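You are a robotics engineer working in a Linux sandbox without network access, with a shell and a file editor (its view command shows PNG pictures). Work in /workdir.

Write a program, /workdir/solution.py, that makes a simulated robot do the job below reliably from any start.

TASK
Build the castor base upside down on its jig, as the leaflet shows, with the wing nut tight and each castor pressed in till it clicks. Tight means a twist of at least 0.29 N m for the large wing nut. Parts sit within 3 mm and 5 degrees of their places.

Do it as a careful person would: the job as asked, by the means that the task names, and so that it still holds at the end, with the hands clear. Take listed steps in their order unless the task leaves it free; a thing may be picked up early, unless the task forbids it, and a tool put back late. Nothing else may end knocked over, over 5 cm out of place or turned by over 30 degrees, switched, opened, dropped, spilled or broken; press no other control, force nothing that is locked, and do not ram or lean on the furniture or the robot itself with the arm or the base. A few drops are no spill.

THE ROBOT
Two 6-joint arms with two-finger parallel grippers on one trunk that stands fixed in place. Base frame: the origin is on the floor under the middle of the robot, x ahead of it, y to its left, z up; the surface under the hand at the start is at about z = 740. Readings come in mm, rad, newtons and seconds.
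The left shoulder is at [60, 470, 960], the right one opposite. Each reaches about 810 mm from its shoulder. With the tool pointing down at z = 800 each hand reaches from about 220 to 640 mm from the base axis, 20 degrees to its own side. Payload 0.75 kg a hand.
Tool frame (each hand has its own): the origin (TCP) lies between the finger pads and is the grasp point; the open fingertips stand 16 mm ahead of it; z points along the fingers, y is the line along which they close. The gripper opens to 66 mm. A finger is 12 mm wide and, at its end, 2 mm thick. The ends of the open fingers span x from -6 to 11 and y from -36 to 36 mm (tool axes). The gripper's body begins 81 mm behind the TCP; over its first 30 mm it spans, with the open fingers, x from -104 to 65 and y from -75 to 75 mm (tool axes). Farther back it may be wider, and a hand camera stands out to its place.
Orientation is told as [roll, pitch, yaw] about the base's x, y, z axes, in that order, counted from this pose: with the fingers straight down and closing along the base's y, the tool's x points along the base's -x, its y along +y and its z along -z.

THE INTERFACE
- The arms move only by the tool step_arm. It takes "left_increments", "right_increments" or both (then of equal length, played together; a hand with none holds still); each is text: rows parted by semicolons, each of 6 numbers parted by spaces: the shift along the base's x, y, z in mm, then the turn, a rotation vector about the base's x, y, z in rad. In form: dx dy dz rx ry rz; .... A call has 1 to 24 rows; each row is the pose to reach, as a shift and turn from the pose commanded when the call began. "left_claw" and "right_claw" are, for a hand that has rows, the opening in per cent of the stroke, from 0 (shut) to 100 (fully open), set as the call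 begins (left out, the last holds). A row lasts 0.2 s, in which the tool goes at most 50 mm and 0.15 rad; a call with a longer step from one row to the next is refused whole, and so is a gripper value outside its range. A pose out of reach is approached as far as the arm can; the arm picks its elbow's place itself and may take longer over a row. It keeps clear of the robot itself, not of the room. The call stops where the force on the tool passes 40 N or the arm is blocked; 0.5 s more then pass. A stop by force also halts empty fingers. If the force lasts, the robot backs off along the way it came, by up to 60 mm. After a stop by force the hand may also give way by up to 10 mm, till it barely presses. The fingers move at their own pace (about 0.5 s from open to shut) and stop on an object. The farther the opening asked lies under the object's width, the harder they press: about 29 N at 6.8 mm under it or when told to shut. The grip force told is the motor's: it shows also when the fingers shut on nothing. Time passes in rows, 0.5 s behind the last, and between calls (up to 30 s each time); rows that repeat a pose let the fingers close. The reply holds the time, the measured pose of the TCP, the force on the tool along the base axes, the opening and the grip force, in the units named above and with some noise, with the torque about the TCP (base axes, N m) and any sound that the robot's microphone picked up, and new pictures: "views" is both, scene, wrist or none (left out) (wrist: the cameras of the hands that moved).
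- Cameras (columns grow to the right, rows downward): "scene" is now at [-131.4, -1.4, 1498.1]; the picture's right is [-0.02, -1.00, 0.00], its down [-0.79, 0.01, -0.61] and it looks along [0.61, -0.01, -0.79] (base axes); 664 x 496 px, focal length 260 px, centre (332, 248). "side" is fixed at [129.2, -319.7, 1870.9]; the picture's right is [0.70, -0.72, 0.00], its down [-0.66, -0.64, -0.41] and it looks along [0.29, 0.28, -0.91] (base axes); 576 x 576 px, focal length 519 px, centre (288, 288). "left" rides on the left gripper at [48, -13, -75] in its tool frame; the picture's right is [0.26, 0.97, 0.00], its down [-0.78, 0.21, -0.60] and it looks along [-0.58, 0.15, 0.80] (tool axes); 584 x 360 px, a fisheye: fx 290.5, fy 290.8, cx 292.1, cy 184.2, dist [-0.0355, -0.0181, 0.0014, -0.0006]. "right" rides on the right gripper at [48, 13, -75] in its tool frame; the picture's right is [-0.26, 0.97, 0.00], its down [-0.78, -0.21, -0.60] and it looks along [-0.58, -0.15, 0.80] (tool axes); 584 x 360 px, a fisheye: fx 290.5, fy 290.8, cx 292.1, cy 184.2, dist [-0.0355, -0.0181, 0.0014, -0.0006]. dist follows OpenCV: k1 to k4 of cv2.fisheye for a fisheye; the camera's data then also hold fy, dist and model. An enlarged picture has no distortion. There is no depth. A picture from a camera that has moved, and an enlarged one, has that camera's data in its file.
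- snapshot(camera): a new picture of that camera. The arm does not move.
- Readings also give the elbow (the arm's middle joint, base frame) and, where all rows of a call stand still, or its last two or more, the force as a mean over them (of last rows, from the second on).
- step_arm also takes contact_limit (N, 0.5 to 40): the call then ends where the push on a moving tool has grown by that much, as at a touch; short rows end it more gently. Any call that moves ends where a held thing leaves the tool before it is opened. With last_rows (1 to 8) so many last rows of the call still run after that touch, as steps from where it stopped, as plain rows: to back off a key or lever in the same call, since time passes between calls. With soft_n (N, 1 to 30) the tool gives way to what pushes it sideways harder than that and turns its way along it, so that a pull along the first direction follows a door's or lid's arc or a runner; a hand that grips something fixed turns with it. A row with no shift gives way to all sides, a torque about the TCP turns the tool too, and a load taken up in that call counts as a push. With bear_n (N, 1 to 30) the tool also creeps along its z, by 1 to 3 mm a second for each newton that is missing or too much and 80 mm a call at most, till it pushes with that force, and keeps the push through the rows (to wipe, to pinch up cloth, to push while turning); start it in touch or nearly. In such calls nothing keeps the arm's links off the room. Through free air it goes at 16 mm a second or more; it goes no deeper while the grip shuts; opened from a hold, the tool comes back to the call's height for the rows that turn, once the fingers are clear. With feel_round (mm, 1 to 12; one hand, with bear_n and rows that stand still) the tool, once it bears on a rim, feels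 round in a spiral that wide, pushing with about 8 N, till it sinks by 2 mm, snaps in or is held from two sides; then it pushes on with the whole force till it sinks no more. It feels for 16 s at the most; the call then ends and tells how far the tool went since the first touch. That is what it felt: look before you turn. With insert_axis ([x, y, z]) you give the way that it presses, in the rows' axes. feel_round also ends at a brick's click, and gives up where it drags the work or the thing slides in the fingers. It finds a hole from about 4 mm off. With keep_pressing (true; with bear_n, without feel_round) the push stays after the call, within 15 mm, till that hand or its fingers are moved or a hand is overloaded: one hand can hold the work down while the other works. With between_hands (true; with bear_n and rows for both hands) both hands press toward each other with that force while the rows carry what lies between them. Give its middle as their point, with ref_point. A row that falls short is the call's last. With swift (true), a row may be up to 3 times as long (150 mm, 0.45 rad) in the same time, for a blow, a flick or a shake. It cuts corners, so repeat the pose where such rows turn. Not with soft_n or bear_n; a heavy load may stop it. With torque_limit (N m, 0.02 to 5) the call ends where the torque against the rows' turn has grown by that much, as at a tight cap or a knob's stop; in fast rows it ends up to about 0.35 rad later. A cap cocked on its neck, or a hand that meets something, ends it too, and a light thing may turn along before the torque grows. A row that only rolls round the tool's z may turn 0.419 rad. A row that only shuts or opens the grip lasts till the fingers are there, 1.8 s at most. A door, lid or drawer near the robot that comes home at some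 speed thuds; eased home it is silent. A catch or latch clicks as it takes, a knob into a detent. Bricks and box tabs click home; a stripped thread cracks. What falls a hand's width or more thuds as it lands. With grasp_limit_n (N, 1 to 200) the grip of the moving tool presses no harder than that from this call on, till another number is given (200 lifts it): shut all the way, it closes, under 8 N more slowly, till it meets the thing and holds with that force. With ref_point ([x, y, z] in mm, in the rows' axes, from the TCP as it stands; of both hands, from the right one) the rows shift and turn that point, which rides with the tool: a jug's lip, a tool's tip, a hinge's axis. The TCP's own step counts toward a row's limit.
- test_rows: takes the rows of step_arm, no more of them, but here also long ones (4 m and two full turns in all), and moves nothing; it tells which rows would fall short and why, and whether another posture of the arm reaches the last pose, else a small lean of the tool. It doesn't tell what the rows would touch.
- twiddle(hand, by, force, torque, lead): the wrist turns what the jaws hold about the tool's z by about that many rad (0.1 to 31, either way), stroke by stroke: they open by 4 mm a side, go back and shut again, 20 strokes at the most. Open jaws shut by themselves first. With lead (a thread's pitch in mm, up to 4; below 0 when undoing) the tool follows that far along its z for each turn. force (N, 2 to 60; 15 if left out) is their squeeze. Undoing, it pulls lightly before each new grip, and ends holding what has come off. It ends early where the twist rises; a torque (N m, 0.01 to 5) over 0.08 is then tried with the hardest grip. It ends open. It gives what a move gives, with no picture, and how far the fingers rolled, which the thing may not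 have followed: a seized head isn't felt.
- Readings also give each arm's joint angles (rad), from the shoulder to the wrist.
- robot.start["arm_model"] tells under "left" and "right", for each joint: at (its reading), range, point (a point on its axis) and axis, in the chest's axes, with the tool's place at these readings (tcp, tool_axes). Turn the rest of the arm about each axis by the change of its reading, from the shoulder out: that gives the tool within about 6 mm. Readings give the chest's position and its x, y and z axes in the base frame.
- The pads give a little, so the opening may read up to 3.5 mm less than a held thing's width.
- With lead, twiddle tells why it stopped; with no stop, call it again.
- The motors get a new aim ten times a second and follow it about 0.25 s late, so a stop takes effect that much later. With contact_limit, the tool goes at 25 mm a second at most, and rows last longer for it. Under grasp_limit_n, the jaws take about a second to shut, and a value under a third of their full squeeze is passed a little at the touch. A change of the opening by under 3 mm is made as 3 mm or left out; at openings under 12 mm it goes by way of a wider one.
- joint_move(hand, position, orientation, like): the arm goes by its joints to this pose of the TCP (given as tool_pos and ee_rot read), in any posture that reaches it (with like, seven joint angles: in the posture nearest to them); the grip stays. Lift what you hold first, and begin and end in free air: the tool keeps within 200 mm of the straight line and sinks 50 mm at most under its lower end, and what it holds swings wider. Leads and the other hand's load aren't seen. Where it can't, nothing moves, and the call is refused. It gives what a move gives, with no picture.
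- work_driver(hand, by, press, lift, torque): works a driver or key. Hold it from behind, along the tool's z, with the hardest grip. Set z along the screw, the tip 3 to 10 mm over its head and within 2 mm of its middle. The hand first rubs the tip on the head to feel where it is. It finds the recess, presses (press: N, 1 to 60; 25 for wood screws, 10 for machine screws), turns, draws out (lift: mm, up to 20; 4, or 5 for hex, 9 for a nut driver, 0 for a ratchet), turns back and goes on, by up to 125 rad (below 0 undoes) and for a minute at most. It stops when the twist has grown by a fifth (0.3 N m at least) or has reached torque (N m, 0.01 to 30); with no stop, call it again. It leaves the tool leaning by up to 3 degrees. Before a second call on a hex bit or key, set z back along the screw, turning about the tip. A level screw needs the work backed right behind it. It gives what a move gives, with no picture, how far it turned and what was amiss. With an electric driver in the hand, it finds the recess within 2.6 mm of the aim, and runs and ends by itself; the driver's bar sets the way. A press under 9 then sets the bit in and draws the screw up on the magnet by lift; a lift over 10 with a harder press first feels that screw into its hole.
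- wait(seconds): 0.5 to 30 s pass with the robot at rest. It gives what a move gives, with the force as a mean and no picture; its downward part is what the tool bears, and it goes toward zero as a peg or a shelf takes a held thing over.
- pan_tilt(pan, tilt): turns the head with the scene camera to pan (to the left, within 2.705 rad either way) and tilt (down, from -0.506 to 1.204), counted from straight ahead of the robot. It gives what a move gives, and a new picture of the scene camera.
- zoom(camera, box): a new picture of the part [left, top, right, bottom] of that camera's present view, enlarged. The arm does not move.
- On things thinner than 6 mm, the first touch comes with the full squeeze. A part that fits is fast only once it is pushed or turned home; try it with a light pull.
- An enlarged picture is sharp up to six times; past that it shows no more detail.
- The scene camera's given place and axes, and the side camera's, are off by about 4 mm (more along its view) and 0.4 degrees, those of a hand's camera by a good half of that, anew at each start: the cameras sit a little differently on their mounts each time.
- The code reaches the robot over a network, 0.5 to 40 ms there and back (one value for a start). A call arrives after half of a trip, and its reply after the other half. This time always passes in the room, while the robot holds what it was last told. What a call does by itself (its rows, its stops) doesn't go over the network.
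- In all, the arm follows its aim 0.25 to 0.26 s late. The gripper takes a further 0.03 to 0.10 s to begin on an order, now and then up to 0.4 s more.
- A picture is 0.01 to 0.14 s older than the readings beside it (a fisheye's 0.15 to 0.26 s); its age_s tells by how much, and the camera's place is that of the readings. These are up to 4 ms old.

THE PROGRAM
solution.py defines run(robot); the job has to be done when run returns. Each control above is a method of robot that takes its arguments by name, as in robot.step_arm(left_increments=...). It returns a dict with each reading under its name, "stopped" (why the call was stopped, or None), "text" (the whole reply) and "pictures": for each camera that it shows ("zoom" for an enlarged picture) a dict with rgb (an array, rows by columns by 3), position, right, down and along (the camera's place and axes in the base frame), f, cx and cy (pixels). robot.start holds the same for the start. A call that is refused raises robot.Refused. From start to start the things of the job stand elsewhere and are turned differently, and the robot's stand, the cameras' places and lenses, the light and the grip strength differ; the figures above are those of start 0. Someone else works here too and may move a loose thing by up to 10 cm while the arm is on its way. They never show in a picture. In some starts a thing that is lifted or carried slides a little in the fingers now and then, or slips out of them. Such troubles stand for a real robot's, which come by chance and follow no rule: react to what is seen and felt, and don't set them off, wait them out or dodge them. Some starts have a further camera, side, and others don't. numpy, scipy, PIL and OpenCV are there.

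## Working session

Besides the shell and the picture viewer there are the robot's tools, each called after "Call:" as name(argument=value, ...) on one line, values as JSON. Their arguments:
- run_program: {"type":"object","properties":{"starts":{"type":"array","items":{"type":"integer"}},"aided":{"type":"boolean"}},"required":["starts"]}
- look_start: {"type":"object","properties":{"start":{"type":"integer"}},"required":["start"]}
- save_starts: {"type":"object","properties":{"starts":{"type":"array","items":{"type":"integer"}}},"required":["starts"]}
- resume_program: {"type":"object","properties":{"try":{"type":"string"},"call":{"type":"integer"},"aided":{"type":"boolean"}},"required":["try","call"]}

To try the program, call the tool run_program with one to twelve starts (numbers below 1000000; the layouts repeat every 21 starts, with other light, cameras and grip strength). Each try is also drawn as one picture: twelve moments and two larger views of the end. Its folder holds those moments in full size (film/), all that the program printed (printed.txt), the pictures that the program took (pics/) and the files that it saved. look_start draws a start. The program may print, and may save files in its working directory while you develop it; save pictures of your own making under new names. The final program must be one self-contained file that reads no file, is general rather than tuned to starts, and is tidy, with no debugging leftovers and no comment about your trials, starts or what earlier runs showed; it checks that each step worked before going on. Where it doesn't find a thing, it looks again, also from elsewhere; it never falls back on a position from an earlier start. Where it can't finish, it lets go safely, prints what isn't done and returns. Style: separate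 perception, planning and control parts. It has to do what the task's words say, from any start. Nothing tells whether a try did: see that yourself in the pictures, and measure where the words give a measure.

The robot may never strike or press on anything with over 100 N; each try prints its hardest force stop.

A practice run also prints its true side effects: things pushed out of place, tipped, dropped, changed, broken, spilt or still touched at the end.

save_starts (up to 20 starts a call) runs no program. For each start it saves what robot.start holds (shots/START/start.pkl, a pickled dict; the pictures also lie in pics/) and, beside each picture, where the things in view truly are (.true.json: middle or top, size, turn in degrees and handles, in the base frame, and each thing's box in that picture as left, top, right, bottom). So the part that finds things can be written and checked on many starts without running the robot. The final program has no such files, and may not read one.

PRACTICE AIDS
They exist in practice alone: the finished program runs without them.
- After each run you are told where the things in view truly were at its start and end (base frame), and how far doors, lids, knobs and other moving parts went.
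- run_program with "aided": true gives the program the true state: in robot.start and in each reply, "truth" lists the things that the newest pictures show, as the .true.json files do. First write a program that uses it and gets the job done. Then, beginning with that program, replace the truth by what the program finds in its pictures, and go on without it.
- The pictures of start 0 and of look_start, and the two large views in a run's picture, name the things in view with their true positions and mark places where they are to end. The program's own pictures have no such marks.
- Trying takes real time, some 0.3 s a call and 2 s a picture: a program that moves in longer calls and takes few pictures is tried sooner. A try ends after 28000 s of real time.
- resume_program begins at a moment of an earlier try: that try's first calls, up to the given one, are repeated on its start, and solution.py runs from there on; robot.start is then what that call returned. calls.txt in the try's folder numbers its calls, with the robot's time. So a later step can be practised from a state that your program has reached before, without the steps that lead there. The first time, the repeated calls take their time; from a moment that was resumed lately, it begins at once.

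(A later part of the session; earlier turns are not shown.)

```bash
cd /workdir && cat src/20_fit.py; sed -n 1,80p src/23_survey.py | head -5; grep -n "def locate\|def observe\|def best_of\|def level_spread" src/*.py
```

```text
# ======================================================================================
# Perception
# ======================================================================================

class Body:
    """A pose that a fit may adjust, with the spread of its first guess along its own axes."""

    def __init__(self, pose, spread=None, shape=None):
        self.pose, self.guess, self.shape = pose.copy(), pose.copy(), shape
        self.spread = None if spread is None else np.asarray(spread, float)
        if self.spread is not None and self.spread.ndim == 1:
            self.spread = np.diag(self.spread ** 2)
        self.covariance = self.spread
        self.support, self.seen = 0.0, 0

    @property
    def evidence(self):
        """How many more of its edge samples found an edge than would by chance."""
        return self.seen * (self.support - 0.35)

    @property
    def centre(self):
        return apply(self.pose, self.shape.middle)


def level_spread(pose, across, up, lean, spin):
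    """The covariance, along a pose's own axes, of spreads that are given along the base's."""
    axes = np.kron(np.eye(2), pose[:3, :3].T)
    return axes @ np.diag(np.square([across, across, up, lean, lean, spin])) @ axes.T


class View:
    """A picture without distortion, and the camera that took it."""

    def __init__(self, picture, camera=None):
        self.rgb = np.asarray(picture["rgb"])
        axes = np.c_[picture["right"], picture["down"], picture["along"]]
        self.told = frame(Rotation.from_matrix(axes).as_matrix(), picture["position"])
        self.camera = camera or Body(self.told)
        self.f, self.centre = picture["f"], np.array([picture["cx"], picture["cy"]]) - 0.5
        self.size = np.array(self.rgb.shape[1::-1])
        self.covers = []                    # (shape, pose) of what stands in the way
        self.tensors = {}

    def project(self, points):
        local = apply(inverse(self.camera.pose), points)
        return local[..., :2] / np.maximum(local[..., 2:], 1.0) * self.f + self.centre

    def on_level(self, pixels, z):
        """Where the rays through these pixels meet a level plane."""
        pixels = np.asarray(pixels, float)
        rays = np.concatenate([(pixels - self.centre) / self.f, np.ones_like(pixels[..., :1])], -1)
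        rays = rays @ self.camera.pose[:3, :3].T
        return self.camera.pose[:3, 3] + rays * (z - self.camera.pose[2, 3]) / rays[..., 2:]

    def contains(self, pixels, margin=0):
        return ((pixels >= margin) & (pixels <= self.size - 1 - margin)).all(-1)

    def tensor(self, blur):
        """The products of the colour gradients, relative to the brightness round about."""
        if blur not in self.tensors:
            smooth = cv2.GaussianBlur(self.rgb.astype(np.float32), (0, 0), blur)
            light = cv2.GaussianBlur(smooth.mean(2), (0, 0), 4 + 2 * blur) + 40
            gain = (math.hypot(blur, 0.9) / 8 / light)[..., None]
            gx = cv2.Sobel(smooth, -1, 1, 0) * gain
            gy = cv2.Sobel(smooth, -1, 0, 1) * gain
            self.tensors[blur] = np.dstack([(gx * gx).mean(2), (gx * gy).mean(2), (gy * gy).mean(2)])
        return self.tensors[blur]

    def contrast(self, pixels, normals, blur):
        """How strong an edge with these normals is at these pixels (samples x places x 2)."""
        tensor = cv2.remap(self.tensor(blur), pixels.astype(np.float32), None, cv2.INTER_LINEAR)
        x, y = normals[:, :1], normals[:, 1:]
        across = tensor[..., 0] * x * x + 2 * tensor[..., 1] * x * y + tensor[..., 2] * y * y
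        along = tensor[..., 0] + tensor[..., 2] - across
        return np.sqrt(np.maximum(across - 3 * along, 0))


def hidden(eye, points, covers):
    """Which of the points a convex piece of the covers, (shape, pose) each, hides from the eye."""
    result = np.zeros(len(points), bool)
    for shape, pose in covers:
        back = inverse(pose)
        start = apply(back, eye)
        rays = apply(back, points) - start
        lengths = np.linalg.norm(rays, axis=1)
        for solid in shape.solids:
            to_centre = solid.centre - start
            reach = rays @ to_centre / lengths
            near = np.flatnonzero((to_centre @ to_centre - reach ** 2 < solid.radius ** 2) & ~result)
            if not len(near):
                continue
            height = solid.planes[:, :3] @ start + solid.planes[:, 3] + 0.3
            rate = rays[near] @ solid.planes[:, :3].T
            cross = -height / np.where(abs(rate) < 1e-9, 1e-9, rate)
            enter = np.where(rate < 0, cross, 0).max(1)
            leave = np.where(rate >= 0, cross, 1).min(1)
            result[near] = enter < np.minimum(leave, 1)
    return result


def visible_edges(view, body, others=()):
    """The edge samples of a body that the view shows: places, tangents (own frame), numbers."""
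    eye = view.camera.pose[:3, 3]
    places, tangents, numbers = body.shape.facing(apply(inverse(body.pose), eye))
    world = apply(body.pose, places)
    ahead = (world - eye) @ view.camera.pose[:3, 2] > 10
    keep = np.flatnonzero(ahead & view.contains(view.project(world), 3))
    covers = [(b.shape, b.pose) for b in dict.fromkeys([body, *others])]
    covers += [(s, view.camera.pose @ p if mounted else p) for s, p, mounted in view.covers]
    keep = keep[~hidden(eye, world[keep], covers)]
    return places[keep], tangents[keep], numbers[keep]


def edge_pixels(view, body, places, tangents):
    """Where edge samples lie in the picture, their normals there and their camera coordinates."""
    relative = inverse(view.camera.pose) @ body.pose
    local = apply(relative, places)
    along = tangents @ relative[:3, :3].T
    flat = local[:, :2] / local[:, 2:]
    way = unit(along[:, :2] - flat * along[:, 2:])
    return flat * view.f + view.centre, np.c_[-way[:, 1], way[:, 0]], local


FAINT = 0.018       # the contrast at which an edge counts half


def match_edges(view, pixels, normals, width):
    """The offset of the picture's edge from each sample along its normal, and its trust."""
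    blur = 0.7 if width < 3 else 1.2
    steps = np.arange(-math.ceil(2.5 * width) - 1, math.ceil(2.5 * width) + 2.0)
    profile = view.contrast(pixels[:, None] + normals[:, None] * steps[:, None], normals, blur)
    left, middle, right = profile[:, :-2], profile[:, 1:-1], profile[:, 2:]
    peak = (middle > left) & (middle >= right)
    offsets = steps[1:-1] + peak * (left - right) / np.minimum(2 * (left - 2 * middle + right), -1e-9)
    rivals = cv2.dilate(profile, np.ones((1, 7), np.uint8))[:, 1:-1]
    strength = peak * middle ** 2 / (middle ** 2 + FAINT ** 2 + (0.3 * rivals) ** 2)
    weight = strength ** 2 * np.exp(-0.5 * (offsets / width) ** 2)
    total = weight.sum(1)
    return (weight * offsets).sum(1) / np.maximum(total, 1e-9), total / (total + 0.15)


def fit(sightings, widths=(5, 3, 2, 1.3, 1, 1)):
    """Adjusts the free bodies and cameras till the models' edges lie on the pictures' edges.

    sightings is a list of (view, bodies). Each body is left with its covariance, the number of
    its edge samples that were in sight and the share of them that found an edge.
    """
    bodies = dict.fromkeys(b for view, group in sightings for b in (view.camera, *group))
    free = [b for b in bodies if b.spread is not None]
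    slots = {b: slice(6 * i, 6 * i + 6) for i, b in enumerate(free)}
    samples = {}
    for count, width in enumerate(widths):
        normal, pull = np.zeros((6 * len(free),) * 2), np.zeros(6 * len(free))
        for body in free:
            weight = np.linalg.inv(body.spread)
            normal[slots[body], slots[body]] = weight
            pull[slots[body]] = weight @ untwist(inverse(body.pose) @ body.guess)
        trusts = {b: [] for b in bodies}
        for view, group in sightings:
            for body in group:
                if count % 2 == 0:
                    samples[view, body] = visible_edges(view, body, group)
                places, tangents, _ = samples[view, body]
                if not len(places):
                    continue
                pixels, normals, local = edge_pixels(view, body, places, tangents)
                offsets, trust = match_edges(view, pixels, normals, width)
                trusts[body].append(trust)
                slope = np.c_[normals, -(normals * local[:, :2]).sum(1) / local[:, 2]]
                slope *= view.f / local[:, 2:]
                jacobian = np.zeros((len(places), len(pull)))
                if view.camera in slots:
                    jacobian[:, slots[view.camera]] = np.c_[-slope, np.cross(slope, local)]
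                if body in slots:
                    own = slope @ (view.camera.pose[:3, :3].T @ body.pose[:3, :3])
                    jacobian[:, slots[body]] = np.c_[own, np.cross(places, own)]
                weighted = jacobian.T * (trust / (1.5 * width ** 2))
                normal += weighted @ jacobian
                pull += weighted @ offsets
        covariance = np.linalg.inv(normal) if free else normal
        step = covariance @ pull
        for body in free:
            body.pose = body.pose @ twist(step[slots[body]])
            body.covariance = covariance[slots[body], slots[body]]
    for body, parts in trusts.items():
        body.seen = sum(map(len, parts))
        body.support = float(np.concatenate(parts).mean()) if parts else 0.0


def best_offset(view, bodies, reach):
    """The shift in the picture, up to reach pixels, that lays the bodies' edges best on its edges."""
    found = [edge_pixels(view, b, *visible_edges(view, b, bodies)[:2])[:2] for b in bodies]
    pixels, normals = (np.vstack(part) for part in zip(*found))
    if len(pixels) < 8:
        return np.zeros(2), 0.0
    thin = slice(None, None, 1 + len(pixels) // 300)
    pitch = max(1.5, reach / 14)
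    steps = np.arange(-round(reach / pitch), round(reach / pitch) + 1) * pitch
    grid = np.stack(np.meshgrid(steps, steps), -1).reshape(-1, 2)
    contrast = view.contrast(pixels[thin, None] + grid, normals[thin], 1.2 if pitch < 3 else 2.0)
    score = (contrast ** 2 / (contrast ** 2 + (2 * FAINT) ** 2)).mean(0)
    best = np.argmax(score * (1 - 0.15 * (grid ** 2).sum(1) / reach ** 2))
    return grid[best], float(score[best])


def aim_camera(view, bodies, reach):
    """Turns the view's camera so that the bodies fall where the picture shows them."""
    offset, _ = best_offset(view, bodies, reach)
    view.camera.pose = view.camera.pose @ frame(rot(np.array([offset[1], -offset[0], 0]) / view.f))



def stitch(pictures):
    """One picture out of enlarged parts of the same camera's view."""
    f = pictures[0]["f"]
src/20_fit.py:27:def level_spread(pose, across, up, lean, spin):
src/20_fit.py:192:def best_offset(view, bodies, reach):
src/23_survey.py:91:def observe(view, shape, pose, spread, covers=(), reach=0, widths=(5, 3, 2, 1.3, 1, 1)):
src/23_survey.py:104:def best_of(bodies):
src/23_survey.py:108:def locate(view, shape, poses, spread, covers, reach):
```

```bash
cd /workdir && cat dev/dbg.py; cat dev/mk.sh; cat dev/all.sh; cat dev/n.sh
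```

```text
LOG=[]
class Proxy:
    def __init__(s,robot,n=0): s._r=robot; s.start=robot.start; s.Refused=robot.Refused; s.n=n; s.t=robot.start.get('t',0); Proxy.me=s; s.last={}; s.peak=0
    def __getattr__(s,name):
        if name.startswith('_'): raise AttributeError(name)
        def call(**k):
            try: r=getattr(s._r,name)(**k)
            except s.Refused as e: LOG.append(dict(name=name,args=k,refused=str(e))); note('REFUSED',name,str(e)[:200]); raise
            s.n+=1; s.t=r.get('t',s.t)
            keep={a:b for a,b in r.items() if a not in('pictures','arm_model')}
            if 'left_tool_pos' in r: s.last=keep
            if r.get('stopped'): note('STOP',r['stopped'])
            if r.get('heard'): note('HEARD',r['heard'])
            LOG.append(dict(name=name,args=k,reply=keep,n=s.n,where=[f.name for f in traceback.extract_stack() if f.name not in('hook','<lambda>')][-9:-2])); return r
        return call
def note(*a):
    line='[%d %.0fs] '%(Proxy.me.n,Proxy.me.t)+' '.join(('%.2f'%x if isinstance(x,(float,np.floating)) else str(x)) for x in a)
    with open('notes.txt','a') as f: f.write(line+'\n')
def hooked(owner,name):
    def deco(f):
        old=owner[name] if isinstance(owner,dict) else getattr(owner,name)
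        def hook(*a,**k): return f(old,*a,**k)
        if isinstance(owner,dict): owner[name]=hook
        else: setattr(owner,name,hook)
    return deco
def force(arm): return np.array(Proxy.me.last[arm.side+'_ft_force'])
DEPTH=[0]; SEEN=[]
@hooked(globals(),'locate')
def _(old,view,shape,poses,spread,covers,reach):
    b=old(view,shape,poses,spread,covers,reach); SEEN.append((b or Body(poses[0],shape=shape),bool(b),poses[0])); return b
def watch(name):
    @hooked(Observer,name)
    def _(old,o,view,*a):
        top=not DEPTH[0]; n=Proxy.me.n; t=time.process_time()
        if top: os.makedirs('o',exist_ok=True); store((o,view,a),'o/%04d_%s.pkl'%(n,name)); SEEN.clear()
        DEPTH[0]+=1
        try: r=old(o,view,*a)
        finally: DEPTH[0]-=1
        if top:
            if name in('overview','close_view'):
                sc=o.scene; bodies=sc.loose+sc.assembly()+sc.fixtures; im=overlay(view,bodies)
                note(name,'cpu %.1f'%(time.process_time()-t),'turned %.1f'%(sc.turned/DEG),'fitted',len(sc.fitted),'missing',{s.name:c for s,c in sc.missing().items() if c},'loose',[(b.shape.name[:4],*b.centre.round().astype(int).tolist()) for b in sc.loose])
            else:
                view.__dict__.setdefault('found',[]).extend(b for b,_,_ in SEEN)
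                if name=='find_nut' and r is not None: view.found.append(Body(o.scene.hub.pose@o.scene.fitted[NUT,0],shape=NUT))
                im=overlay(view,view.found)
                note('   ',name,*['%s %s s%.2f n%d d%s'%(b.shape.name,'' if ok else 'LOST',b.support,b.seen,difference(b.pose,g)*U) for b,ok,g in SEEN],'' if name not in('find_nut','seated_slot') else r,'cpu %.1f'%(time.process_time()-t))
                del_found=view.found
            os.makedirs('s',exist_ok=True); cv2.imwrite('s/%04d.jpg'%n,im[...,::-1],[1,88])
        return r
for _n in 'overview close_view refine find_load find_leg find_support seated_slot find_released find_nut'.split(): watch(_n)
@hooked(Job,'step')
def _(old,j):
    os.makedirs('st',exist_ok=True); store(j,'st/%04d.pkl'%Proxy.me.n); pickle.dump(LOG,open('log.pkl','wb'))
    if UNTIL(j): raise KeyboardInterrupt
    try: return old(j)
    except Trouble as e: note('TROUBLE',type(e).__name__,str(e),[f.name for f in traceback.extract_tb(e.__traceback__) if f.name!='hook'][2:]); raise
@hooked(Calibration,'solve')
def _(old,c):
    r=old(c); note('cal',r,c.hub.pose[:3,3]); return r
@hooked(Worker,'carry_out')
def _(old,w,m): note('MOVE',m.arm.side,m.body.shape.name,m.body.centre,'cost %.1f'%m.cost,'staging' if m.staging else ''); old(w,m)
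@hooked(Worker,'grasp')
def _(old,w,arm,body,k):
    tool=body.pose@GRIPS[body.shape].poses[k]
    try: old(w,arm,body,k)
    finally: note('  grasp',k,'tilt %.0f'%(180-lean(arm.pose)/DEG),'q',np.array2string(arm.q,precision=2),'miss',difference(tool,arm.pose)*U,'width %.1f of %.1f'%(arm.opening,GRIPS[body.shape].widths[k]),'F',force(arm))
@hooked(Worker,'release')
def _(old,w,arm,e):
    note('  release',e[:3,3],'off',difference(arm.pose@arm.load.held,e)*U,'tilt %.0f'%(180-lean(arm.pose)/DEG),'q',np.array2string(arm.q,precision=2),'F',force(arm)); return old(w,arm,e)
@hooked(Insertion,'look')
def _(old,s,*a,**k): r=old(s,*a,**k); note('  look miss',s.miss,'rot',difference(s.arm.pose,s.tool(0))[3:]*57.3,'F',force(s.arm),'w %.1f'%s.arm.opening,'m %.0f'%s.arm.margin(s.arm.pose,s.mouth)); return r
@hooked(Arm,'press')
def _(old,arm,goal,point,f):
    try: old(arm,goal,point,f)
    finally: note('  press',f,'tip',apply(arm.pose,point)-apply(goal,point),'rot',difference(arm.pose,goal)[3:]*57.3,'F',force(arm))
@hooked(Worker,'turn_hub')
def _(old,w,a):
    t=w.scene.turned; note('TURN %.0f'%(a/DEG)); old(w,a); note('  turned %.1f -> %.1f'%(wrap(w.scene.turned-t)/DEG,w.scene.turned/DEG))
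@hooked(Spanner,'stroke')
def _(old,s,slowly):
    r=old(s,slowly); note('  stroke',slowly,r); return r
@hooked(Scene,'adopt')
def _(old,s,b,slot): note('FITTED',b.shape.name,slot); old(s,b,slot)
RESUME=None; UNTIL=lambda j:False
@hooked(Job,'__init__')
def _(old,j,rig):
    if RESUME: j.__dict__.update(fetch(RESUME,Proxy.me).__dict__); AFTER(j)
    else: old(j,rig)
@hooked(Rig,'__init__')
def _(old,r,robot):
    if not RESUME: old(r,robot)
AFTER=lambda j:None
_run=run
def run(robot):
    try: _run(Proxy(robot,int(RESUME[-8:-4]) if RESUME else 0))
    except KeyboardInterrupt: pass
    except Exception: print(traceback.format_exc()[-900:]); note(traceback.format_exc())
    finally: pickle.dump(LOG,open('log.pkl','wb')); note('END')
#!/bin/bash
# debug build; args = python lines appended (RESUME=..., UNTIL=...)
cd /workdir; (cat src/*.py dev/store.py dev/dbg.py; for a in "$@"; do echo "$a"; done) > solution.py; python3 -m py_compile solution.py && echo built
#!/bin/bash
cd /workdir/dev; export OMP_NUM_THREADS=1
A=(${@:-$(seq 0 19)}); h=$(( (${#A[@]}+1)/2 ))
(python3 mock.py ${A[@]:0:$h} > /tmp/a.txt 2>&1 &  python3 mock.py ${A[@]:$h} > /tmp/b.txt 2>&1; wait); cat /tmp/a.txt /tmp/b.txt | sed 's/np.float64//g; s/np.float32//g' | cut -c1-250
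#!/bin/bash
# n.sh run lo hi [extra-exclude]: compact notes
awk -F'[][ ]' -v lo=$2 -v hi=$3 '$2+0>=lo && $2+0<=hi' /workdir/runs/$1/notes.txt | grep -v "${4:-zzzz}" | sed 's/ cpu [0-9.]*//; s/  */ /g; s/\[ /[/g; s/the commanded pose is now.*//; s/ loose .*//' | cut -c1-${5:-190}
```

```bash
cd /workdir && cat dev/mock.py; cat dev/x2.py
```

```text
# ideal-execution simulation of Job on the saved first surveys
import lib
from lib import *
import traceback
np.set_printoptions(precision=1,suppress=True,linewidth=170)
SH={s.name:s for s in(LEG,DISC,WASHER,NUT,BUSH,CASTOR,RACK,PEG_BOARD,STAND,LEAFLET)}
class Fake:
    class Refused(Exception): pass
    def __init__(s,n):
        s.start=pickle.load(open(f'/workdir/shots/{n}/start.pkl','rb')); s.t=0; s.calls=0; s.pics=0
        s.ch={a:Chain(s.start['arm_model'][a],s.start['chest position']) for a in('left','right')}
        s.cmd={a:frame(Rotation.from_euler('xyz',s.start[a+'_ee_rot']).as_matrix()@DOWN,s.start[a+'_tool_pos']) for a in s.ch}
        s.open={a:66. for a in s.ch}; s.width=0; s.heard=None; s.lag=0
    def reply(s):
        r=dict(stopped=None,text='')
        for a,T in s.cmd.items():
            q=s.ch[a].angles(T); q=q-s.ch[a].jacobian(q)[2]*Arm.GIVE; q[5]-=s.lag*s.ch[a].signs[5]; T=s.ch[a].reading(q)
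            r[a+'_ee_rot']=Rotation.from_matrix(T[:3,:3]@DOWN).as_euler('xyz'); r[a+'_tool_pos']=T[:3,3]; r[a+'_joint angles']=np.insert(q,2,0); r[a+'_grip_width']=s.open[a]
        if s.heard: r['heard']=s.heard; s.heard=None
        s.calls+=1; return r
    def joint_move(s,hand,position,orientation,like):
        s.cmd[hand]=frame(Rotation.from_euler('xyz',orientation).as_matrix()@DOWN,position); s.t+=1; return s.reply()
    def step_arm(s,**k):
        for a in s.ch:
            if a+'_increments' in k:
                rows=np.array([r.split() for r in k[a+'_increments'].split(';')],float); assert len(rows)<=24
                P=[s.cmd[a]]+[stepped(s.cmd[a],r) for r in rows]
                for x,y in zip(P,P[1:]):
                    d=difference(y,x); roll=norm(d[:3])<.01 and norm(np.cross(d[3:],x[:3,2]))<1e-3
                    if norm(d[:3])>50 or norm(d[3:])>(.419 if roll else .15): raise s.Refused(str(d))
                s.cmd[a]=P[-1]; s.t+=.2*len(rows)+.5
                if a+'_claw' in k: s.open[a]=k[a+'_claw']*.66 or s.width
        return s.reply()
def simulate(n,verbose):
    F=pickle.load(open(f'/workdir/dev/first{n}.pkl','rb')); robot=Fake(n); log=[]
    def say(*a):
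        log.append(a)
        if verbose: print('  %4.0f'%robot.t,*a)
    Arm.PLAY=np.ones(6)*1e-6
    def picture(arm,points=None): robot.pics+=1; robot.t+=.3
    Arm.picture=picture; Rig.head_view=lambda r:None; lib.find_hub=lambda v:Body(F['hub'],shape=HUB); Worker.calibrate=lambda w:None
    def overview(o,v):
        sc=o.scene; robot.t+=5
        if sc.top is None: sc.top=F['top']; sc.tall=F['tall'].astype(np.float32); sc.ground=F['ground'].astype(np.float32); sc.loose=[Body(p,shape=SH[k]) for k,p in F['loose']]; sc.fixtures=[Body(p,shape=SH[k]) for k,p in F['fix']]
    Observer.overview=overview; Observer.refine=lambda o,v,b:True; Observer.find_released=lambda o,v,b:True; Observer.find_load=lambda o,v,t,l:None
    Observer.find_hub=lambda o,v,p,c=():p; Observer.find_leg=lambda o,v,p,s,c=(),d=0:p
    H=[7.]
    def find_nut(o,v): H[0]-=.75; return H[0]
    Observer.find_nut=find_nut
    def wrap_(cls,name,f):
        old=ORIG.setdefault((cls,name),getattr(cls,name)); setattr(cls,name,lambda *a,**k:f(old,*a,**k))
    def stroke(old,s,slowly): robot.lag=.12 if H[0]<0 else 0; r=old(s,slowly); robot.lag=0; return r
    wrap_(Spanner,'stroke',stroke)
    def grasp(old,w,arm,body,k):
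        robot.width=GRIPS[body.shape].widths[k]; old(w,arm,body,k); say('grasp',arm.side,body.shape.name,body.centre,'tilt %.0f'%(180-lean(arm.pose)/DEG),arm.q,'crowd',Space(w.scene).crowding(arm.pose[None],hand_points(arm.chain,GRIPS[body.shape].openings[k])))
    wrap_(Worker,'grasp',grasp)
    def release(old,w,arm,e): say('release' if w.scene.slot_near(Body(e,shape=arm.load.shape)) is not None else 'stage',e[:3,3],'tilt %.0f'%(180-lean(arm.pose)/DEG),arm.q); return old(w,arm,e)
    wrap_(Worker,'release',release)
    def turn_hub(old,w,a): robot.width=0; t=w.scene.turned; old(w,a); say('turn','%.0f of %.0f -> %.0f'%(wrap(w.scene.turned-t)/DEG,a/DEG,w.scene.turned/DEG))
    wrap_(Worker,'turn_hub',turn_hub)
    def tighten(old,w): robot.width=33; old(w); say('tight')
    wrap_(Worker,'tighten',tighten)
    def press(old,s): robot.heard=None; s.arm.line(s.tool(2)); return True
    wrap_(Insertion,'press',press)
    def carry(old,j,move,shape):
        if move is None:
            sc,pl=j.scene,j.planner; sp=Space(sc); seats=pl.seats(shape)[1] if sc.empty(shape) else None
            print('  empty',[round(wrap(heading(sc.hub.pose[:,0])+k*72*DEG)/DEG) for k in sc.empty(shape)],'hub',sc.centre,'finish',[pl.seating_costs(sp,a,shape,seats)[0].min().round(1) for a in pl.arms])
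            for b in [b for b in sc.loose if b.shape is shape]:
                print('  ',b.centre,'up',b.pose[2,:3],'yaw %.0f'%(heading(b.pose[:,0])/DEG),'take',[c.min().round(1) for c in pl.taking_costs(b,pl.arms).values()],'alone',[c.min().round(1) for c in pl.taking_costs(b,pl.arms,sc.loose).values()],'on',[o.shape.name for o in sc.lying_on(b)],'stg',len(pl.staging(b).poses),pl.staging(b).values.min().round(1))
            pickle.dump(dict(hub=sc.hub.pose,fitted={(k[0].name,k[1]):p for k,p in sc.fitted.items()},loose=[(b.shape.name,b.pose) for b in sc.loose]),open(f'/tmp/stuck{n}.pkl','wb'))
        return old(j,move,shape)
    wrap_(Job,'carry_out',carry)
    def travel(old,w,arm,pose,opening=None,rest=0):
        try: old(w,arm,pose,opening,rest)
        except Trouble:
            sp=Space(w.scene); q=arm.chain.solve(pose); pts=arm.points(opening or 0); print('  travel',arm.side,[f.name for f in traceback.extract_stack()[-7:-2] if f.name!='<lambda>'],arm.q,q,arm.pose[:3,3],pose[:3,3],[sp.clearance(arm.chain.forward(sp.climb(arm.chain,x,pts)[-1]),pts).round() for x in(arm.q,q)]); raise
    wrap_(Worker,'travel',travel)
    t0=time.time(); job=Job(Rig(robot)); Job.TROUBLES=1; job.run()
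    c=lambda k:sum(a[0]==k for a in log)
    print(n,job.undone()[:1] or 'ok','t %.0f cpu %.0f calls %d pics %d stage %d turns %d'%(robot.t,time.time()-t0,robot.calls,robot.pics,c('stage'),c('turn')),flush=True)
ORIG={}
if __name__=='__main__':
    for n in sys.argv[1:]:
        if n!='-v':
            try: simulate(int(n),'-v' in sys.argv)
            except Exception: print(n,traceback.format_exc()[-700:])
def run(robot):
    np.set_printoptions(precision=2,suppress=True,linewidth=200)
    p=Proxy(robot,359); j=fetch('/workdir/runs/029_start26/st/0350.pkl',p); rig=j.rig; arm=rig.arms[1]; ch=arm.chain
    def show(tag):
        _,el,wr,tcp=ch.links(arm.q); F=force(arm); T=np.array(p.last['right_torque']); J=ch.jacobian(arm.q)
        print(tag,'q',str(p.last['right_joint angles'][1:]),'e',((arm.aim-arm.q)/DEG)[[1,2,4]],'r',[int(norm((x-ch.shoulder)[:2])) for x in(el,wr,tcp)],'z %.0f'%tcp[2],'F',F,'w',arm.opening)
    def go(tag,d,n=4):
        aim=arm.aim+np.array(d)*DEG
        try: arm.send(arm.rows_between(arm.aim,aim) if abs(np.array(d)).max()>12 else list(np.linspace(arm.aim,aim,n+1)[1:]))
        except Trouble as e: print(e); arm.bias[:]=0; arm.sync()
        show(tag)
    rig.call('wait',seconds=0.5); arm.bias[:]=0; arm.sync(); show('sync')
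    arm.grip(60); arm.line(raised(arm.pose,60),pace=10)
    rng=np.random.default_rng(1)
    def jm(aim):
        pose=ch.reading(aim); ang=Rotation.from_matrix(pose[:3,:3]@DOWN).as_euler('xyz'); t=p.t
        rig.call('joint_move',hand='right',position=pose[:3,3].tolist(),orientation=ang.tolist(),like=np.insert(aim,2,0).tolist()); arm.aim=aim; return p.t-t
    def st(aim): t=p.t; arm.send([aim]); return p.t-t
    for q in (np.array([.2,.95,.88,.2,1.0,-.4]),):
        arm.follow([q]); A=arm.aim.copy(); d=np.array([.3,2.6,-1.6,1,-1,1])*DEG
        for f in (jm,st):
            jm(A); P=[];Q=[];T=[]
            for k in range(9):
                f(A-d); T.append(f(A)); P.append(arm.pose[:3,3]); Q.append(arm.q/DEG)
            print(f.__name__,'t',np.mean(T),'pos sd',np.std(P,0),'step sd',np.std(np.diff(P,axis=0),0)/1.41,'q sd',np.std(Q,0),'e',A/DEG-np.mean(Q,0))
        jm(A)
        for j,sg in((2,1),(4,1),(0,1),(3,1),(1,-1)):
            out=[]; q0=arm.q.copy()
            for k in range(7): a=arm.aim.copy(); a[j]+=sg*(.4 if j==1 else .15)*DEG; jm(a); out.append((arm.q-q0)[j]/DEG)
            print('joint',j,np.array(out),'all',(arm.q-q0)/DEG)
    rig.call('snapshot',camera='scene')
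    pickle.dump(LOG,open('log.pkl','wb'))
```

```bash
cd /workdir && sed -n 85,125p src/23_survey.py; grep -n "def bush_shape" -A22 src/11_parts.py; sed -n 1,130p src/10_shape.py
```

```text
    CASTOR: [shift(AXLE) @ turn(EY, k * 15 * DEG) @ turn(EZ, flip) @ shift(-AXLE)
             for k in range(24) for flip in (0, math.pi)]}
FIXTURE_RESTS = {RACK: resting(RACK, [EZ], 120, 2), PEG_BOARD: resting(PEG_BOARD, [EZ], 120, 2),
                 STAND: resting(STAND, [EZ], 8, 4), LEAFLET: turn(EZ, np.arange(-24, 25) * DEG)}


def observe(view, shape, pose, spread, covers=(), reach=0, widths=(5, 3, 2, 1.3, 1, 1)):
    """A shape fitted to a view, from a pose that may be off by reach, among some other bodies."""
    body, others = Body(pose, spread, shape), view.covers
    view.covers = others + [(cover.shape, cover.pose, False) for cover in covers]
    if reach:
        depth = apply(inverse(view.camera.pose) @ pose, shape.middle)[2]
        offset, _ = best_offset(view, [body], reach * view.f / depth)
        body.pose = shift(view.camera.pose[:3, :2] @ offset * depth / view.f) @ pose
    fit([(view, [body])], widths)
    view.covers = others
    return body


def best_of(bodies):
    return max(bodies, key=lambda body: body.evidence)


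def locate(view, shape, poses, spread, covers, reach):
    """The best fit from the first of some poses or, if that is poor, from any of them; or None."""
    covers = [body for body in covers if norm(body.centre - poses[0][:3, 3]) < body.shape.radius + 170]
    widths = (8, 5, 3, 2, 1.3, 1, 1)
    fits = [observe(view, shape, poses[0], spread, covers),
            observe(view, shape, poses[0], spread, covers, reach, widths)]
    if best_of(fits).support < 0.64:
        fits += [observe(view, shape, pose, spread, covers, reach, widths) for pose in poses[1:]]
    body = best_of(fits)
    return body if body.support > 0.5 and body.seen > 20 else None


def find_hub(view):
    """The hub on its jig, anywhere before the robot, or None."""
    box = np.array(list(itertools.product((350, 720), (-300, 300), [TABLE + 45])))
    matches = EdgeMap(view).search(HUB, resting(HUB, [EZ], 12, 5), outlined(view, [box]), 6)
    hubs = [observe(view, HUB, pose, level_spread(pose, 8, 8, 0.007, 0.2), widths=(8, 5, 3, 2, 1.3, 1, 1))
            for _, poses in matches[:2] for pose in poses[:1]]
115:def bush_shape():
116-    """A bush. Origin: the middle of its narrow end; z: toward the flange."""
117-    bush = Shape(1.3, "bush")
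118-    bush.ring(12.5, BUSH_TOP)
119-    bush.ring(12.5, BUSH_TOP - FLANGE, -1)
120-    bush.drum(12.5, BUSH_TOP - FLANGE, BUSH_TOP, sides=20)
121-    bush.ring(6.5, BUSH_TOP, outward=-1)
122-    bush.wall(8.02, 1.8, BUSH_TOP - FLANGE)
123-    bush.ring(8.02, 1.8, -1)
124-    bush.ring(5.3, 0, -1, outward=-1)
125-    bush.drum(8.02, 0.3, BUSH_TOP - FLANGE)
126-    return bush
127-
128-
129-def nut_shape():
130-    """The wing nut. Origin: the middle of its seat; x: along the wings."""
131-    nut = Shape(1.3, "wing nut")
132-    nut.ring(11.5, 14.15)
133-    nut.ring(5.3, 14.15, outward=-1)
134-    nut.wall(11.5, 0, 14.15)
135-    nut.ring(11.5, 0, -1)
136-    nut.drum(11.5, 0, 14.15)
137-    wing = [(9.6, 2.8), (19.2, 6.2), (24.8, 16), (24, 24.7), (16.4, 24.85), (8, 12.6)]

# ======================================================================================
# Part models
# ======================================================================================

class Solid:
    """A convex piece of a thing."""

    def __init__(self, points):
        points = np.asarray(points, float)
        hull = ConvexHull(points)
        self.points = points[hull.vertices]
        self.planes = np.unique(hull.equations.round(5), axis=0)
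        self.centre = (self.points.min(0) + self.points.max(0)) / 2
        self.radius = float(np.linalg.norm(self.points - self.centre, axis=1).max())


class Shape:
    """A rigid thing: its sharp edges and round walls for the eye, and its convex pieces."""

    def __init__(self, step=2.0, name="thing"):
        self.step, self.name = step, name
        self.edges = np.zeros((0, 12))      # place, tangent and the normals of the two faces
        self.walls = np.zeros((0, 9))       # place on the axis, axis, radius, its slope, spare
        self.solids = []
        self.sketches = {}                  # samples of the edges in sight, by way of looking

    def points(self):
        return np.vstack([solid.points for solid in self.solids])

    def cloud(self):
        """Some two hundred points all over it."""
        points = np.r_[self.points, self.edges[:, :3]]
        return points[::1 + len(points) // 200]

    def middle(self):
        return (self.points.min(0) + self.points.max(0)) / 2

    def radius(self):
        return float(np.linalg.norm(self.points - self.middle, axis=1).max())

    def corners(self, margin):
        return np.array(list(itertools.product(*zip(self.points.min(0) - margin,
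                                                    self.points.max(0) + margin))))

    def line(self, a, b, normal_a, normal_b):
        a, b = np.array(a, float), np.array(b, float)
        count = max(1, round(norm(b - a) / self.step + 0.013))
        places = a + np.outer((np.arange(count) + 0.5) / count, b - a)
        rest = np.r_[unit(b - a), unit(normal_a), unit(normal_b)]
        self.edges = np.vstack([self.edges, np.c_[places, np.tile(rest, (count, 1))]])

    def outline(self, corners, z, facing=1, closed=True):
        """The level edges of an anticlockwise outline; z may be one height for each corner."""
        corners = np.c_[corners, np.broadcast_to(z, len(corners))]
        for a, b in list(zip(corners, np.roll(corners, -1, 0)))[:None if closed else -1]:
            self.line(a, b, facing * EZ, np.cross(b - a, EZ))

    def upright(self, before, corner, after, low, high):
        """The upright edge at a corner of an anticlockwise outline."""
        a, b, c = (np.r_[p, 0.0] for p in (before, corner, after))
        self.line(b + low * EZ, b + high * EZ, np.cross(b - a, EZ), np.cross(c - b, EZ))

    def ring(self, radius, z, facing=1, outward=1, base=np.eye(4), arc=(0, 2 * math.pi)):
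        count = max(3, round(radius * (arc[1] - arc[0]) / self.step + 0.013))
        angles = arc[0] + (np.arange(count) + 0.5) / count * (arc[1] - arc[0])
        radial = np.c_[np.cos(angles), np.sin(angles), 0 * angles]
        axes = base[:3, :3].T
        rows = np.c_[apply(base, radial * radius + z * EZ), np.cross(EZ, radial) @ axes,
                     np.tile(facing * EZ @ axes, (count, 1)), outward * radial @ axes]
        self.edges = np.vstack([self.edges, rows])

    def wall(self, radius, low, high, base=np.eye(4), top_radius=None):
        """A round wall, seen by its two outlines."""
        slope = 0 if top_radius is None else (top_radius - radius) / (high - low)
        count = max(1, round((high - low) / self.step + 0.013))
        rise = (np.arange(count) + 0.5) / count * (high - low)
        rows = np.c_[apply(base, np.outer(low + rise, EZ)), np.tile(base[:3, 2], (count, 1)),
                     radius + slope * rise, np.full(count, slope), np.zeros(count)]
        self.walls = np.vstack([self.walls, rows])

    def drum(self, radius, low, high, base=np.eye(4), top_radius=None, sides=16):
        angles = np.arange(sides) * 2 * math.pi / sides
        circle = np.c_[np.cos(angles), np.sin(angles), 0 * angles]
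        points = np.r_[circle * radius + low * EZ, circle * (top_radius or radius) + high * EZ]
        self.solids.append(Solid(apply(base, points)))

    def block(self, xs, ys, zs, base=np.eye(4)):
        self.solids.append(Solid(apply(base, list(itertools.product(xs, ys, zs)))))

    def board(self, half_length, half_width, low, high, base=np.eye(4)):
        """A plain block with its edges."""
        corners = np.array([(1, 1), (-1, 1), (-1, -1), (1, -1)]) * [half_length, half_width]
        corners += base[:2, 3]
        self.outline(corners, high)
        self.outline(corners, low, -1)
        self.block((-half_length, half_length), (-half_width, half_width), (low, high), base)

    def join(self, other, place):
        """Takes in another shape that sits at a place on this one."""
        self.edges = np.vstack([self.edges, other.edges + np.r_[place, np.zeros(9)]])
        self.walls = np.vstack([self.walls, other.walls + np.r_[place, np.zeros(6)]])
        self.solids += [Solid(solid.points + place) for solid in other.solids]
        return self

    def facing(self, eye):
        """The edge samples that face an eye in the thing's frame: places, tangents, numbers."""
        sight = unit(eye - self.edges[:, :3])
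        front = np.maximum((sight * self.edges[:, 6:9]).sum(1), (sight * self.edges[:, 9:]).sum(1))
        keep = np.flatnonzero(front > 0.05)
        places, tangents, numbers = [self.edges[keep, :3]], [self.edges[keep, 3:6]], [keep]
        if len(self.walls):
            centre, axis = self.walls[:, :3], self.walls[:, 3:6]
            radius, slope = self.walls[:, 6:7], self.walls[:, 7:8]
            rise = ((eye - centre) * axis).sum(1, keepdims=True)
            across = eye - centre - rise * axis
            cosine = (radius + slope * rise) / np.linalg.norm(across, axis=1, keepdims=True)
            keep = np.flatnonzero(abs(cosine[:, 0]) < 0.9)
            sine = np.sqrt(np.maximum(1 - cosine ** 2, 0))
            for k, side in enumerate((1, -1)):
                radial = unit(across) * cosine + side * sine * np.cross(axis, unit(across))
                places.append((centre + radial * radius)[keep])
                tangents.append(unit(axis + radial * slope)[keep])
                numbers.append(keep + len(self.edges) + k * len(self.walls))
        return np.vstack(places), np.vstack(tangents), np.concatenate(numbers)
```

```bash
cd /workdir && cat dev/m_sat.py dev/m_play.py dev/m_joint.py dev/x1.py; ls runs | tail -20; cat dev/store.py
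```

```text
from m_joint import *
np.set_printoptions(precision=2,suppress=True,linewidth=220,formatter={'float':lambda x:'%5.2f'%x})
for run in sys.argv[1:]:
    S=series(run); rows=[]
    for s in S:
        if s['rows'] is None: continue
        J=s['ch'].jacobian(s['q1']); tau=J[:3].T@s['F']/1000+J[3:].T@s['T']
        _,el,wr,tcp=s['ch'].links(s['q1']); r=[norm((p-s['ch'].shoulder)[:2]) for p in(el,wr,tcp)]
        rows.append((s['n'],s['a'][0],tau[1],(s['a1']-s['q1'])[1]/DEG,(s['q1']-s['q0'])[1]/DEG,r,s['w'],s['where'][-4:-2],tau[2],(s['a1']-s['q1'])[2]/DEG))
    print(run)
    for side in 'lr':
        R=[r for r in rows if r[1]==side]
        for r in sorted(R,key=lambda r:r[3])[:7]: print('  %4d %s tau1 %.1f e1 %.2f dq %.2f'%r[:5],np.round(r[5]).astype(int),r[6],r[7],'tau2 %.1f e2 %.2f'%r[8:])
        print('   max tau',[(round(r[2],1),round(r[3],1),int(r[5][2])) for r in sorted(R,key=lambda r:-r[2])[:5]])
from m_joint import *
np.set_printoptions(precision=2,suppress=True,linewidth=220,formatter={'float':lambda x:'%5.2f'%x})
for run in('026_start0','026_start2','029_start21','029_start26','029_start28','029_start37'):
  S=series(run)
  for side in('left','right'):
    R=[s for s in S if s['a']==side and s['rows'] is not None]
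    out=[]
    for j in range(6):
        # pairs of successive free calls, differenced: removes the drifting bias
        X=[];Y=[];last=None
        for s in R:
            free=s['where'][-3] in('travel','settle') or (s['where'][-3]=='trace' and 'align' in s['where'])
            rows=np.r_[[s['a0']],s['rows']][:,j]; d=rows[-1]-rows; 
            k=np.flatnonzero(abs(d)>1e-4)
            if not free or not len(k): continue
            way=np.sign(d[k[-1]]); i=k[-1]
            while i>0 and np.sign(rows[i]-rows[i-1])==way: i-=1
            run_=abs(d[i]) 
            moved=(s['q1']-s['q0'])[j]*way
            if not((i==0 and moved>.3*DEG) or run_>3*DEG): continue
            lev=s['ch'].jacobian(s['q1'])[2,j]/1000; e=(s['a1']-s['q1'])[j]/DEG
            x=np.array([way,way*abs(lev),lev])
            if last is not None and s['n']-last[2]<25: X.append(x-last[0]); Y.append(e-last[1])
            last=(x,e,s['n'])
        X,Y=np.array(X),np.array(Y)
        c=np.linalg.lstsq(X[:,[0,2]],Y,rcond=None)[0]; c3=np.linalg.lstsq(X,Y,rcond=None)[0]
        out.append((c[0],c[1],np.std(Y-X[:,[0,2]]@c)/1.41,c3[0],c3[1],len(Y)))
    o=np.array(out); print(run[4:],side[0],'play',o[:,0],'give',o[[1,2,3,4],1],'res',o[:,2],'load',o[[1,2],3],o[[1,2],4])
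from lib import *
def series(run):
    L=pickle.load(open(f'/workdir/runs/{run}/log.pkl','rb')); st=pickle.load(open('/workdir/shots/0/start.pkl','rb'))
    ch={a:Chain(st['arm_model'][a],st['chest position']) for a in('left','right')}; cmd={a:None for a in ch}; out=[]; prev={}
    for e in L:
        if 'reply' not in e or 'left_tool_pos' not in e['reply']: continue
        r,k=e['reply'],e['args']
        for a in ch:
            q=ch[a].angles(frame(Rotation.from_euler('xyz',r[a+'_ee_rot']).as_matrix()@DOWN,r[a+'_tool_pos']))
            old=cmd[a]; rows=None
            if e['name']=='joint_move' and k['hand']==a: cmd[a]=frame(Rotation.from_euler('xyz',k['orientation']).as_matrix()@DOWN,k['position'])
            elif a+'_increments' in k and cmd[a] is not None:
                R=np.array([x.split() for x in k[a+'_increments'].split(';')],float); rows=ch[a].angles(np.array([stepped(old,x) for x in R])); cmd[a]=stepped(old,R[-1])
                if r['stopped']: cmd[a]=None
            if cmd[a] is not None and old is not None and a in prev:
                out.append(dict(n=e['n'],t=r['t'],a=a,a0=ch[a].angles(old),a1=ch[a].angles(cmd[a]),rows=rows,q0=prev[a],q1=q,where=e['where'],F=np.array(r[a+'_ft_force']),T=np.array(r[a+'_torque']),raw=np.array(r[a+'_joint angles'])[Chain.JOINTS],ch=ch[a],w=r[a+'_grip_width']))
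            prev[a]=q
    return out
if __name__=='__main__':
    np.set_printoptions(precision=2,suppress=True,linewidth=220,formatter={'float':lambda x:'%5.2f'%x})
    lo,hi=int(sys.argv[2]),int(sys.argv[3])
    for s in series(sys.argv[1]):
        if lo<=s['n']<=hi and s['rows'] is not None: print(s['n'],s['where'][-3][:5],'da',(s['a1']-s['a0'])/DEG,'dq',(s['q1']-s['q0'])/DEG,'e',(s['a1']-s['q1'])/DEG)
def run(robot):
    np.set_printoptions(precision=2,suppress=True,linewidth=200)
    p=Proxy(robot,359); j=fetch('/workdir/runs/029_start26/st/0350.pkl',p); rig=j.rig; arm=rig.arms[1]; ch=arm.chain
    def show(tag):
        _,el,wr,tcp=ch.links(arm.q); F=force(arm); T=np.array(p.last['right_torque']); J=ch.jacobian(arm.q)
        print(tag,'q',str(p.last['right_joint angles'][1:]),'e',((arm.aim-arm.q)/DEG)[[1,2,4]],'r',[int(norm((x-ch.shoulder)[:2])) for x in(el,wr,tcp)],'z %.0f'%tcp[2],'F',F,'w',arm.opening)
    def go(tag,d,n=4):
        aim=arm.aim+np.array(d)*DEG
        try: arm.send(arm.rows_between(arm.aim,aim) if abs(np.array(d)).max()>12 else list(np.linspace(arm.aim,aim,n+1)[1:]))
        except Trouble as e: print(e); arm.bias[:]=0; arm.sync()
        show(tag)
    rig.call('wait',seconds=0.5); arm.bias[:]=0; arm.sync(); show('sync')
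    go('elbow up',[0,0,-5,0,0,0]); go('elbow up',[0,0,-5,0,5,0]); go('roll',[0,0,0,45,0,0]); q0=arm.q.copy()
    for pitch in (.5,.95,1.2,1.45,1.7,2.05):
        out=[]
        for rate in (.004,.012,.025,.05,.09):
            q=q0.copy(); q[4]=pitch
            try:
                arm.bias[:]=0; arm.follow([q-[0,.005,0,0,0,0]],free=False); arm.bias[:]=0; arm.sync(); a=arm.q[1]
                total=.06 if rate<.01 else .09 if pitch<1.3 else .14
                n=int(np.ceil(total/rate)); arm.send([arm.aim-np.array([0,total*(k+1)/n,0,0,0,0]) for k in range(n)])
                out.append('%.3f: %.1f e%.1f'%(rate,(a-arm.q[1])/DEG,(arm.aim-arm.q)[1]/DEG)); ok=(arm.aim-arm.q)[1]>-3.9*DEG
            except Trouble as e: out.append('%.3f: stop'%rate); arm.sync(); ok=False
            if not ok and rate>.02: break
        _,el,wr,tcp=ch.links(q); r=[norm((x-ch.shoulder)[:2]) for x in(el,wr,tcp)]
        print(pitch,np.round(r),'M %.0f'%(np.dot(r,[.82,1.12,.84])),out)
    rig.call('snapshot',camera='scene')
    pickle.dump(LOG,open('log.pkl','wb'))
025_start13
025_start14
025_start15
025_start16
025_start17
025_start18
025_start19
026_start0
026_start2
027_start0
028_start0
029_start21
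029_start26
029_start28
029_start37
030_start26
031_start26
032_start26
033_start26
034_start26
import pickle,time,zlib,traceback,io,os
np.set_printoptions(precision=1,suppress=True,linewidth=200)
SHAPES=dict({s.name:s for s in(HUB,LEG,DISC,WASHER,NUT,BUSH,CASTOR,RACK,PEG_BOARD,STAND,LEAFLET)},jig=JIG,bushed=BUSHED_LEG,f1=FINGERS[1],f2=FINGERS[-1])
SHAPE_IDS={id(s):k for k,s in SHAPES.items()}
U=np.array([1,1,1,57.3,57.3,57.3])
def _vget(v):
    d=dict(v.__dict__,tensors={})
    if '_png' not in v.__dict__: v._png=cv2.imencode('.png',np.ascontiguousarray(v.rgb),[cv2.IMWRITE_PNG_COMPRESSION,1])[1]
    d['_png']=v._png; d.pop('rgb'); return d
def _vset(v,d): v.__dict__.update(d); v.rgb=cv2.imdecode(d['_png'],1)
View.__getstate__=_vget; View.__setstate__=_vset
class _P(pickle.Pickler):
    def persistent_id(s,o):
        if isinstance(o,Shape): return ('shape',SHAPE_IDS[id(o)])
        if isinstance(o,type) and globals().get(o.__name__) is o and o.__module__==View.__module__: return ('class',o.__name__)
        if type(o).__name__ in('Proxy','Fake'): return ('robot','')
class _L(pickle.Unpickler):
    def persistent_load(s,p): return SHAPES[p[1]] if p[0]=='shape' else globals()[p[1]] if p[0]=='class' else s.robot
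def store(o,f):
    b=io.BytesIO(); _P(b,4).dump(o); open(f,'wb').write(zlib.compress(b.getvalue(),1))
def fetch(f,robot=None):
    l=_L(io.BytesIO(zlib.decompress(open(f,'rb').read()))); l.robot=robot; return l.load()
def overlay(view,bodies,covers=()):
    im=view.rgb.copy()
    for b in bodies:
        pl,tg,_=visible_edges(view,b,[*bodies,*covers])
        if not len(pl): continue
        px,n,_=edge_pixels(view,b,pl,tg); o,t=match_edges(view,px,n,1.)
        for p,tt in zip(px,t): cv2.circle(im,(int(round(p[0])),int(round(p[1]))),1,(0,255,0) if tt>.4 else (255,0,0),-1)
    return im
```

```bash
cd /workdir && cat runs/034_start26/printed.txt | head -30; cat runs/033_start26/printed.txt | head -30; cd dev; OMP_NUM_THREADS=1 python3 m_play.py
```

```text
sync q [1.175, 0.0, 0.806, 0.663, 0.41, -0.744] e [-1.45 -0.4  -0.21] r [299, 574, 719] z 771 F [ 2.2  0.5 -2.8] w 38.3
jm t 0.7555555555555631 pos sd [0.22 0.4  0.15] step sd [0.25 0.34 0.18] q sd [0.03 0.12 0.28 0.15 0.29 0.15] e [ 0.16 -0.36 -1.09  0.26 -0.18  0.27]
st t 0.7222222222222222 pos sd [0.76 0.38 0.49] step sd [0.7  0.25 0.46] q sd [0.04 0.17 0.4  0.15 0.25 0.13] e [ 0.11 -0.51 -0.81  0.34 -0.25  0.04]
joint 2 [0.2  0.53 0.68 1.1  1.21 1.55 1.73] all [-0.01  0.08  1.73  0.55 -1.21  0.01]
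joint 4 [0.75 0.79 0.65 0.77 0.81 0.82 1.39] all [ 0.05 -0.05  0.08 -0.07  1.39 -0.14]
joint 0 [0.   0.14 0.34 0.4  0.57 0.77 1.06] all [ 1.06  0.07 -0.13 -0.24  0.15  0.23]
joint 3 [-0.01  0.5   0.61  0.61  0.6   1.1   1.1 ] all [ 0.04 -0.01 -0.04  1.1   0.06 -0.29]
joint 1 [-0.06 -0.1  -0.15  0.01 -0.54 -1.   -1.28] all [ 0.   -1.28 -0.1  -0.06  0.13  0.46]
sync q [1.175, 0.0, 0.806, 0.663, 0.41, -0.744] e [-1.45 -0.4  -0.21] r [299, 574, 719] z 771 F [ 2.2  0.5 -2.8] w 38.3
elbow up q [1.169, 0.0, 0.724, 0.656, 0.415, -0.735] e [-1.11 -0.9  -0.41] r [299, 583, 738] z 809 F [-4.3 -0.8 -0.7] w 38.3
elbow up q [1.168, 0.0, 0.637, 0.648, 0.503, -0.724] e [-1.04 -0.92 -0.33] r [299, 590, 745] z 838 F [-10.   -1.3  -0.5] w 38.3
roll q [1.183, 0.0, 0.627, 1.422, 0.497, -0.728] e [-1.86 -0.31 -0.13] r [300, 591, 764] z 893 F [ 5.  -0.2 -3.4] w 38.3
0.5 [300. 592. 764.] M 1551 ['0.004: 0.1 e-4.9', '0.012: -0.1 e-6.9', '0.025: 0.2 e-6.3']
0.95 [300. 592. 717.] M 1511 ['0.004: 0.1 e-4.9', '0.012: 0.2 e-6.3', '0.025: 0.1 e-6.6']
1.2 [300. 592. 681.] M 1480 ['0.004: 0.4 e-4.4', '0.012: 0.3 e-6.3', '0.025: 0.2 e-6.1']
1.45 [300. 592. 639.] M 1445 ['0.004: 1.6 e-3.1', '0.012: 6.2 e-3.2', '0.025: 1.7 e-7.5']
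1.7 [300. 592. 593.] M 1407 ['0.004: 1.4 e-3.1', '0.012: 6.3 e-2.9', '0.025: 6.1 e-3.1', '0.050: 6.4 e-2.7', '0.090: stop']
2.05 [300. 592. 526.] M 1350 ['0.004: 1.5 e-3.1', '0.012: 6.0 e-2.9', '0.025: 6.8 e-2.2', '0.050: 6.0 e-3.0', '0.090: 7.0 e-2.1']
start0 l play [ 0.06  0.88  0.43  0.27  0.18  0.16] give [ 1.63 30.94  3.96 -9.26] res [ 0.05  0.10  0.13  0.02  0.15  0.05] load [ 1.92 -43.98] [-1.77 131.18]
start0 r play [-0.01  1.01  0.33  0.13  0.40  0.12] give [ 2.56 12.38  1.49 -9.22] res [ 0.10  0.18  0.31  0.13  0.22  0.19] load [ 2.80 19.13] [-2.93 -56.17]
start2 l play [-0.00  0.82  0.27  0.09  0.13  0.13] give [ 2.70 -1.84  4.92  0.35] res [ 0.18  0.29  0.48  0.17  0.25  0.23] load [ 0.63  0.24] [ 0.36  0.12]
start2 r play [ 0.06  0.89  0.27  0.11  0.16  0.08] give [ 2.13  1.27  2.65  1.75] res [ 0.16  0.26  0.38  0.20  0.29  0.23] load [ 0.27  0.33] [ 1.15 -0.18]
start21 l play [ 0.02  0.88  0.43  0.09  0.14  0.14] give [ 3.79 -0.21  6.51 -0.73] res [ 0.13  0.22  0.39  0.14  0.26  0.21] load [ 0.44 -0.30] [ 0.86  2.33]
start21 r play [ 0.10  0.92  0.25  0.10  0.12  0.14] give [ 2.38 -0.83  5.54  2.53] res [ 0.17  0.34  0.47  0.31  0.32  0.33] load [ 0.63  0.41] [ 0.62 -0.56]
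start26 l play [ 0.07  0.79  0.34  0.09  0.16  0.16] give [ 3.05 -0.77  5.37  2.71] res [ 0.17  0.23  0.42  0.10  0.24  0.19] load [ 0.38  0.61] [ 0.84 -0.92]
start26 r play [ 0.06  1.23  0.65  0.57  0.02  0.38] give [ 4.92 -9.80 -3.95  3.04] res [ 0.18  0.24  0.54  0.27  0.35  0.32] load [ 2.81  3.85] [-2.74 -9.72]
start28 l play [ 0.07  0.88  0.35  0.09  0.10  0.11] give [ 3.53  0.76  4.64  1.76] res [ 0.13  0.26  0.35  0.14  0.25  0.18] load [ 0.47  0.59] [ 0.79 -0.80]
start28 r play [-0.00  0.81  0.45  0.15  0.23  0.09] give [ 2.73  1.38  2.32  1.02] res [ 0.14  0.21  0.29  0.20  0.24  0.19] load [ 0.16  0.45] [ 1.31  0.00]
start37 l play [ 0.07  0.88  0.47  0.10  0.20  0.15] give [ 1.27  3.99  0.43  0.11] res [ 0.16  0.21  0.50  0.16  0.29  0.21] load [ 0.53  0.61] [ 0.70 -0.47]
start37 r play [ 0.05  0.91  0.35  0.12  0.13  0.12] give [ 2.99 -0.27  2.21  1.07] res [ 0.17  0.24  0.38  0.20  0.24  0.23] load [ 0.34  0.30] [ 1.06  0.14]
```

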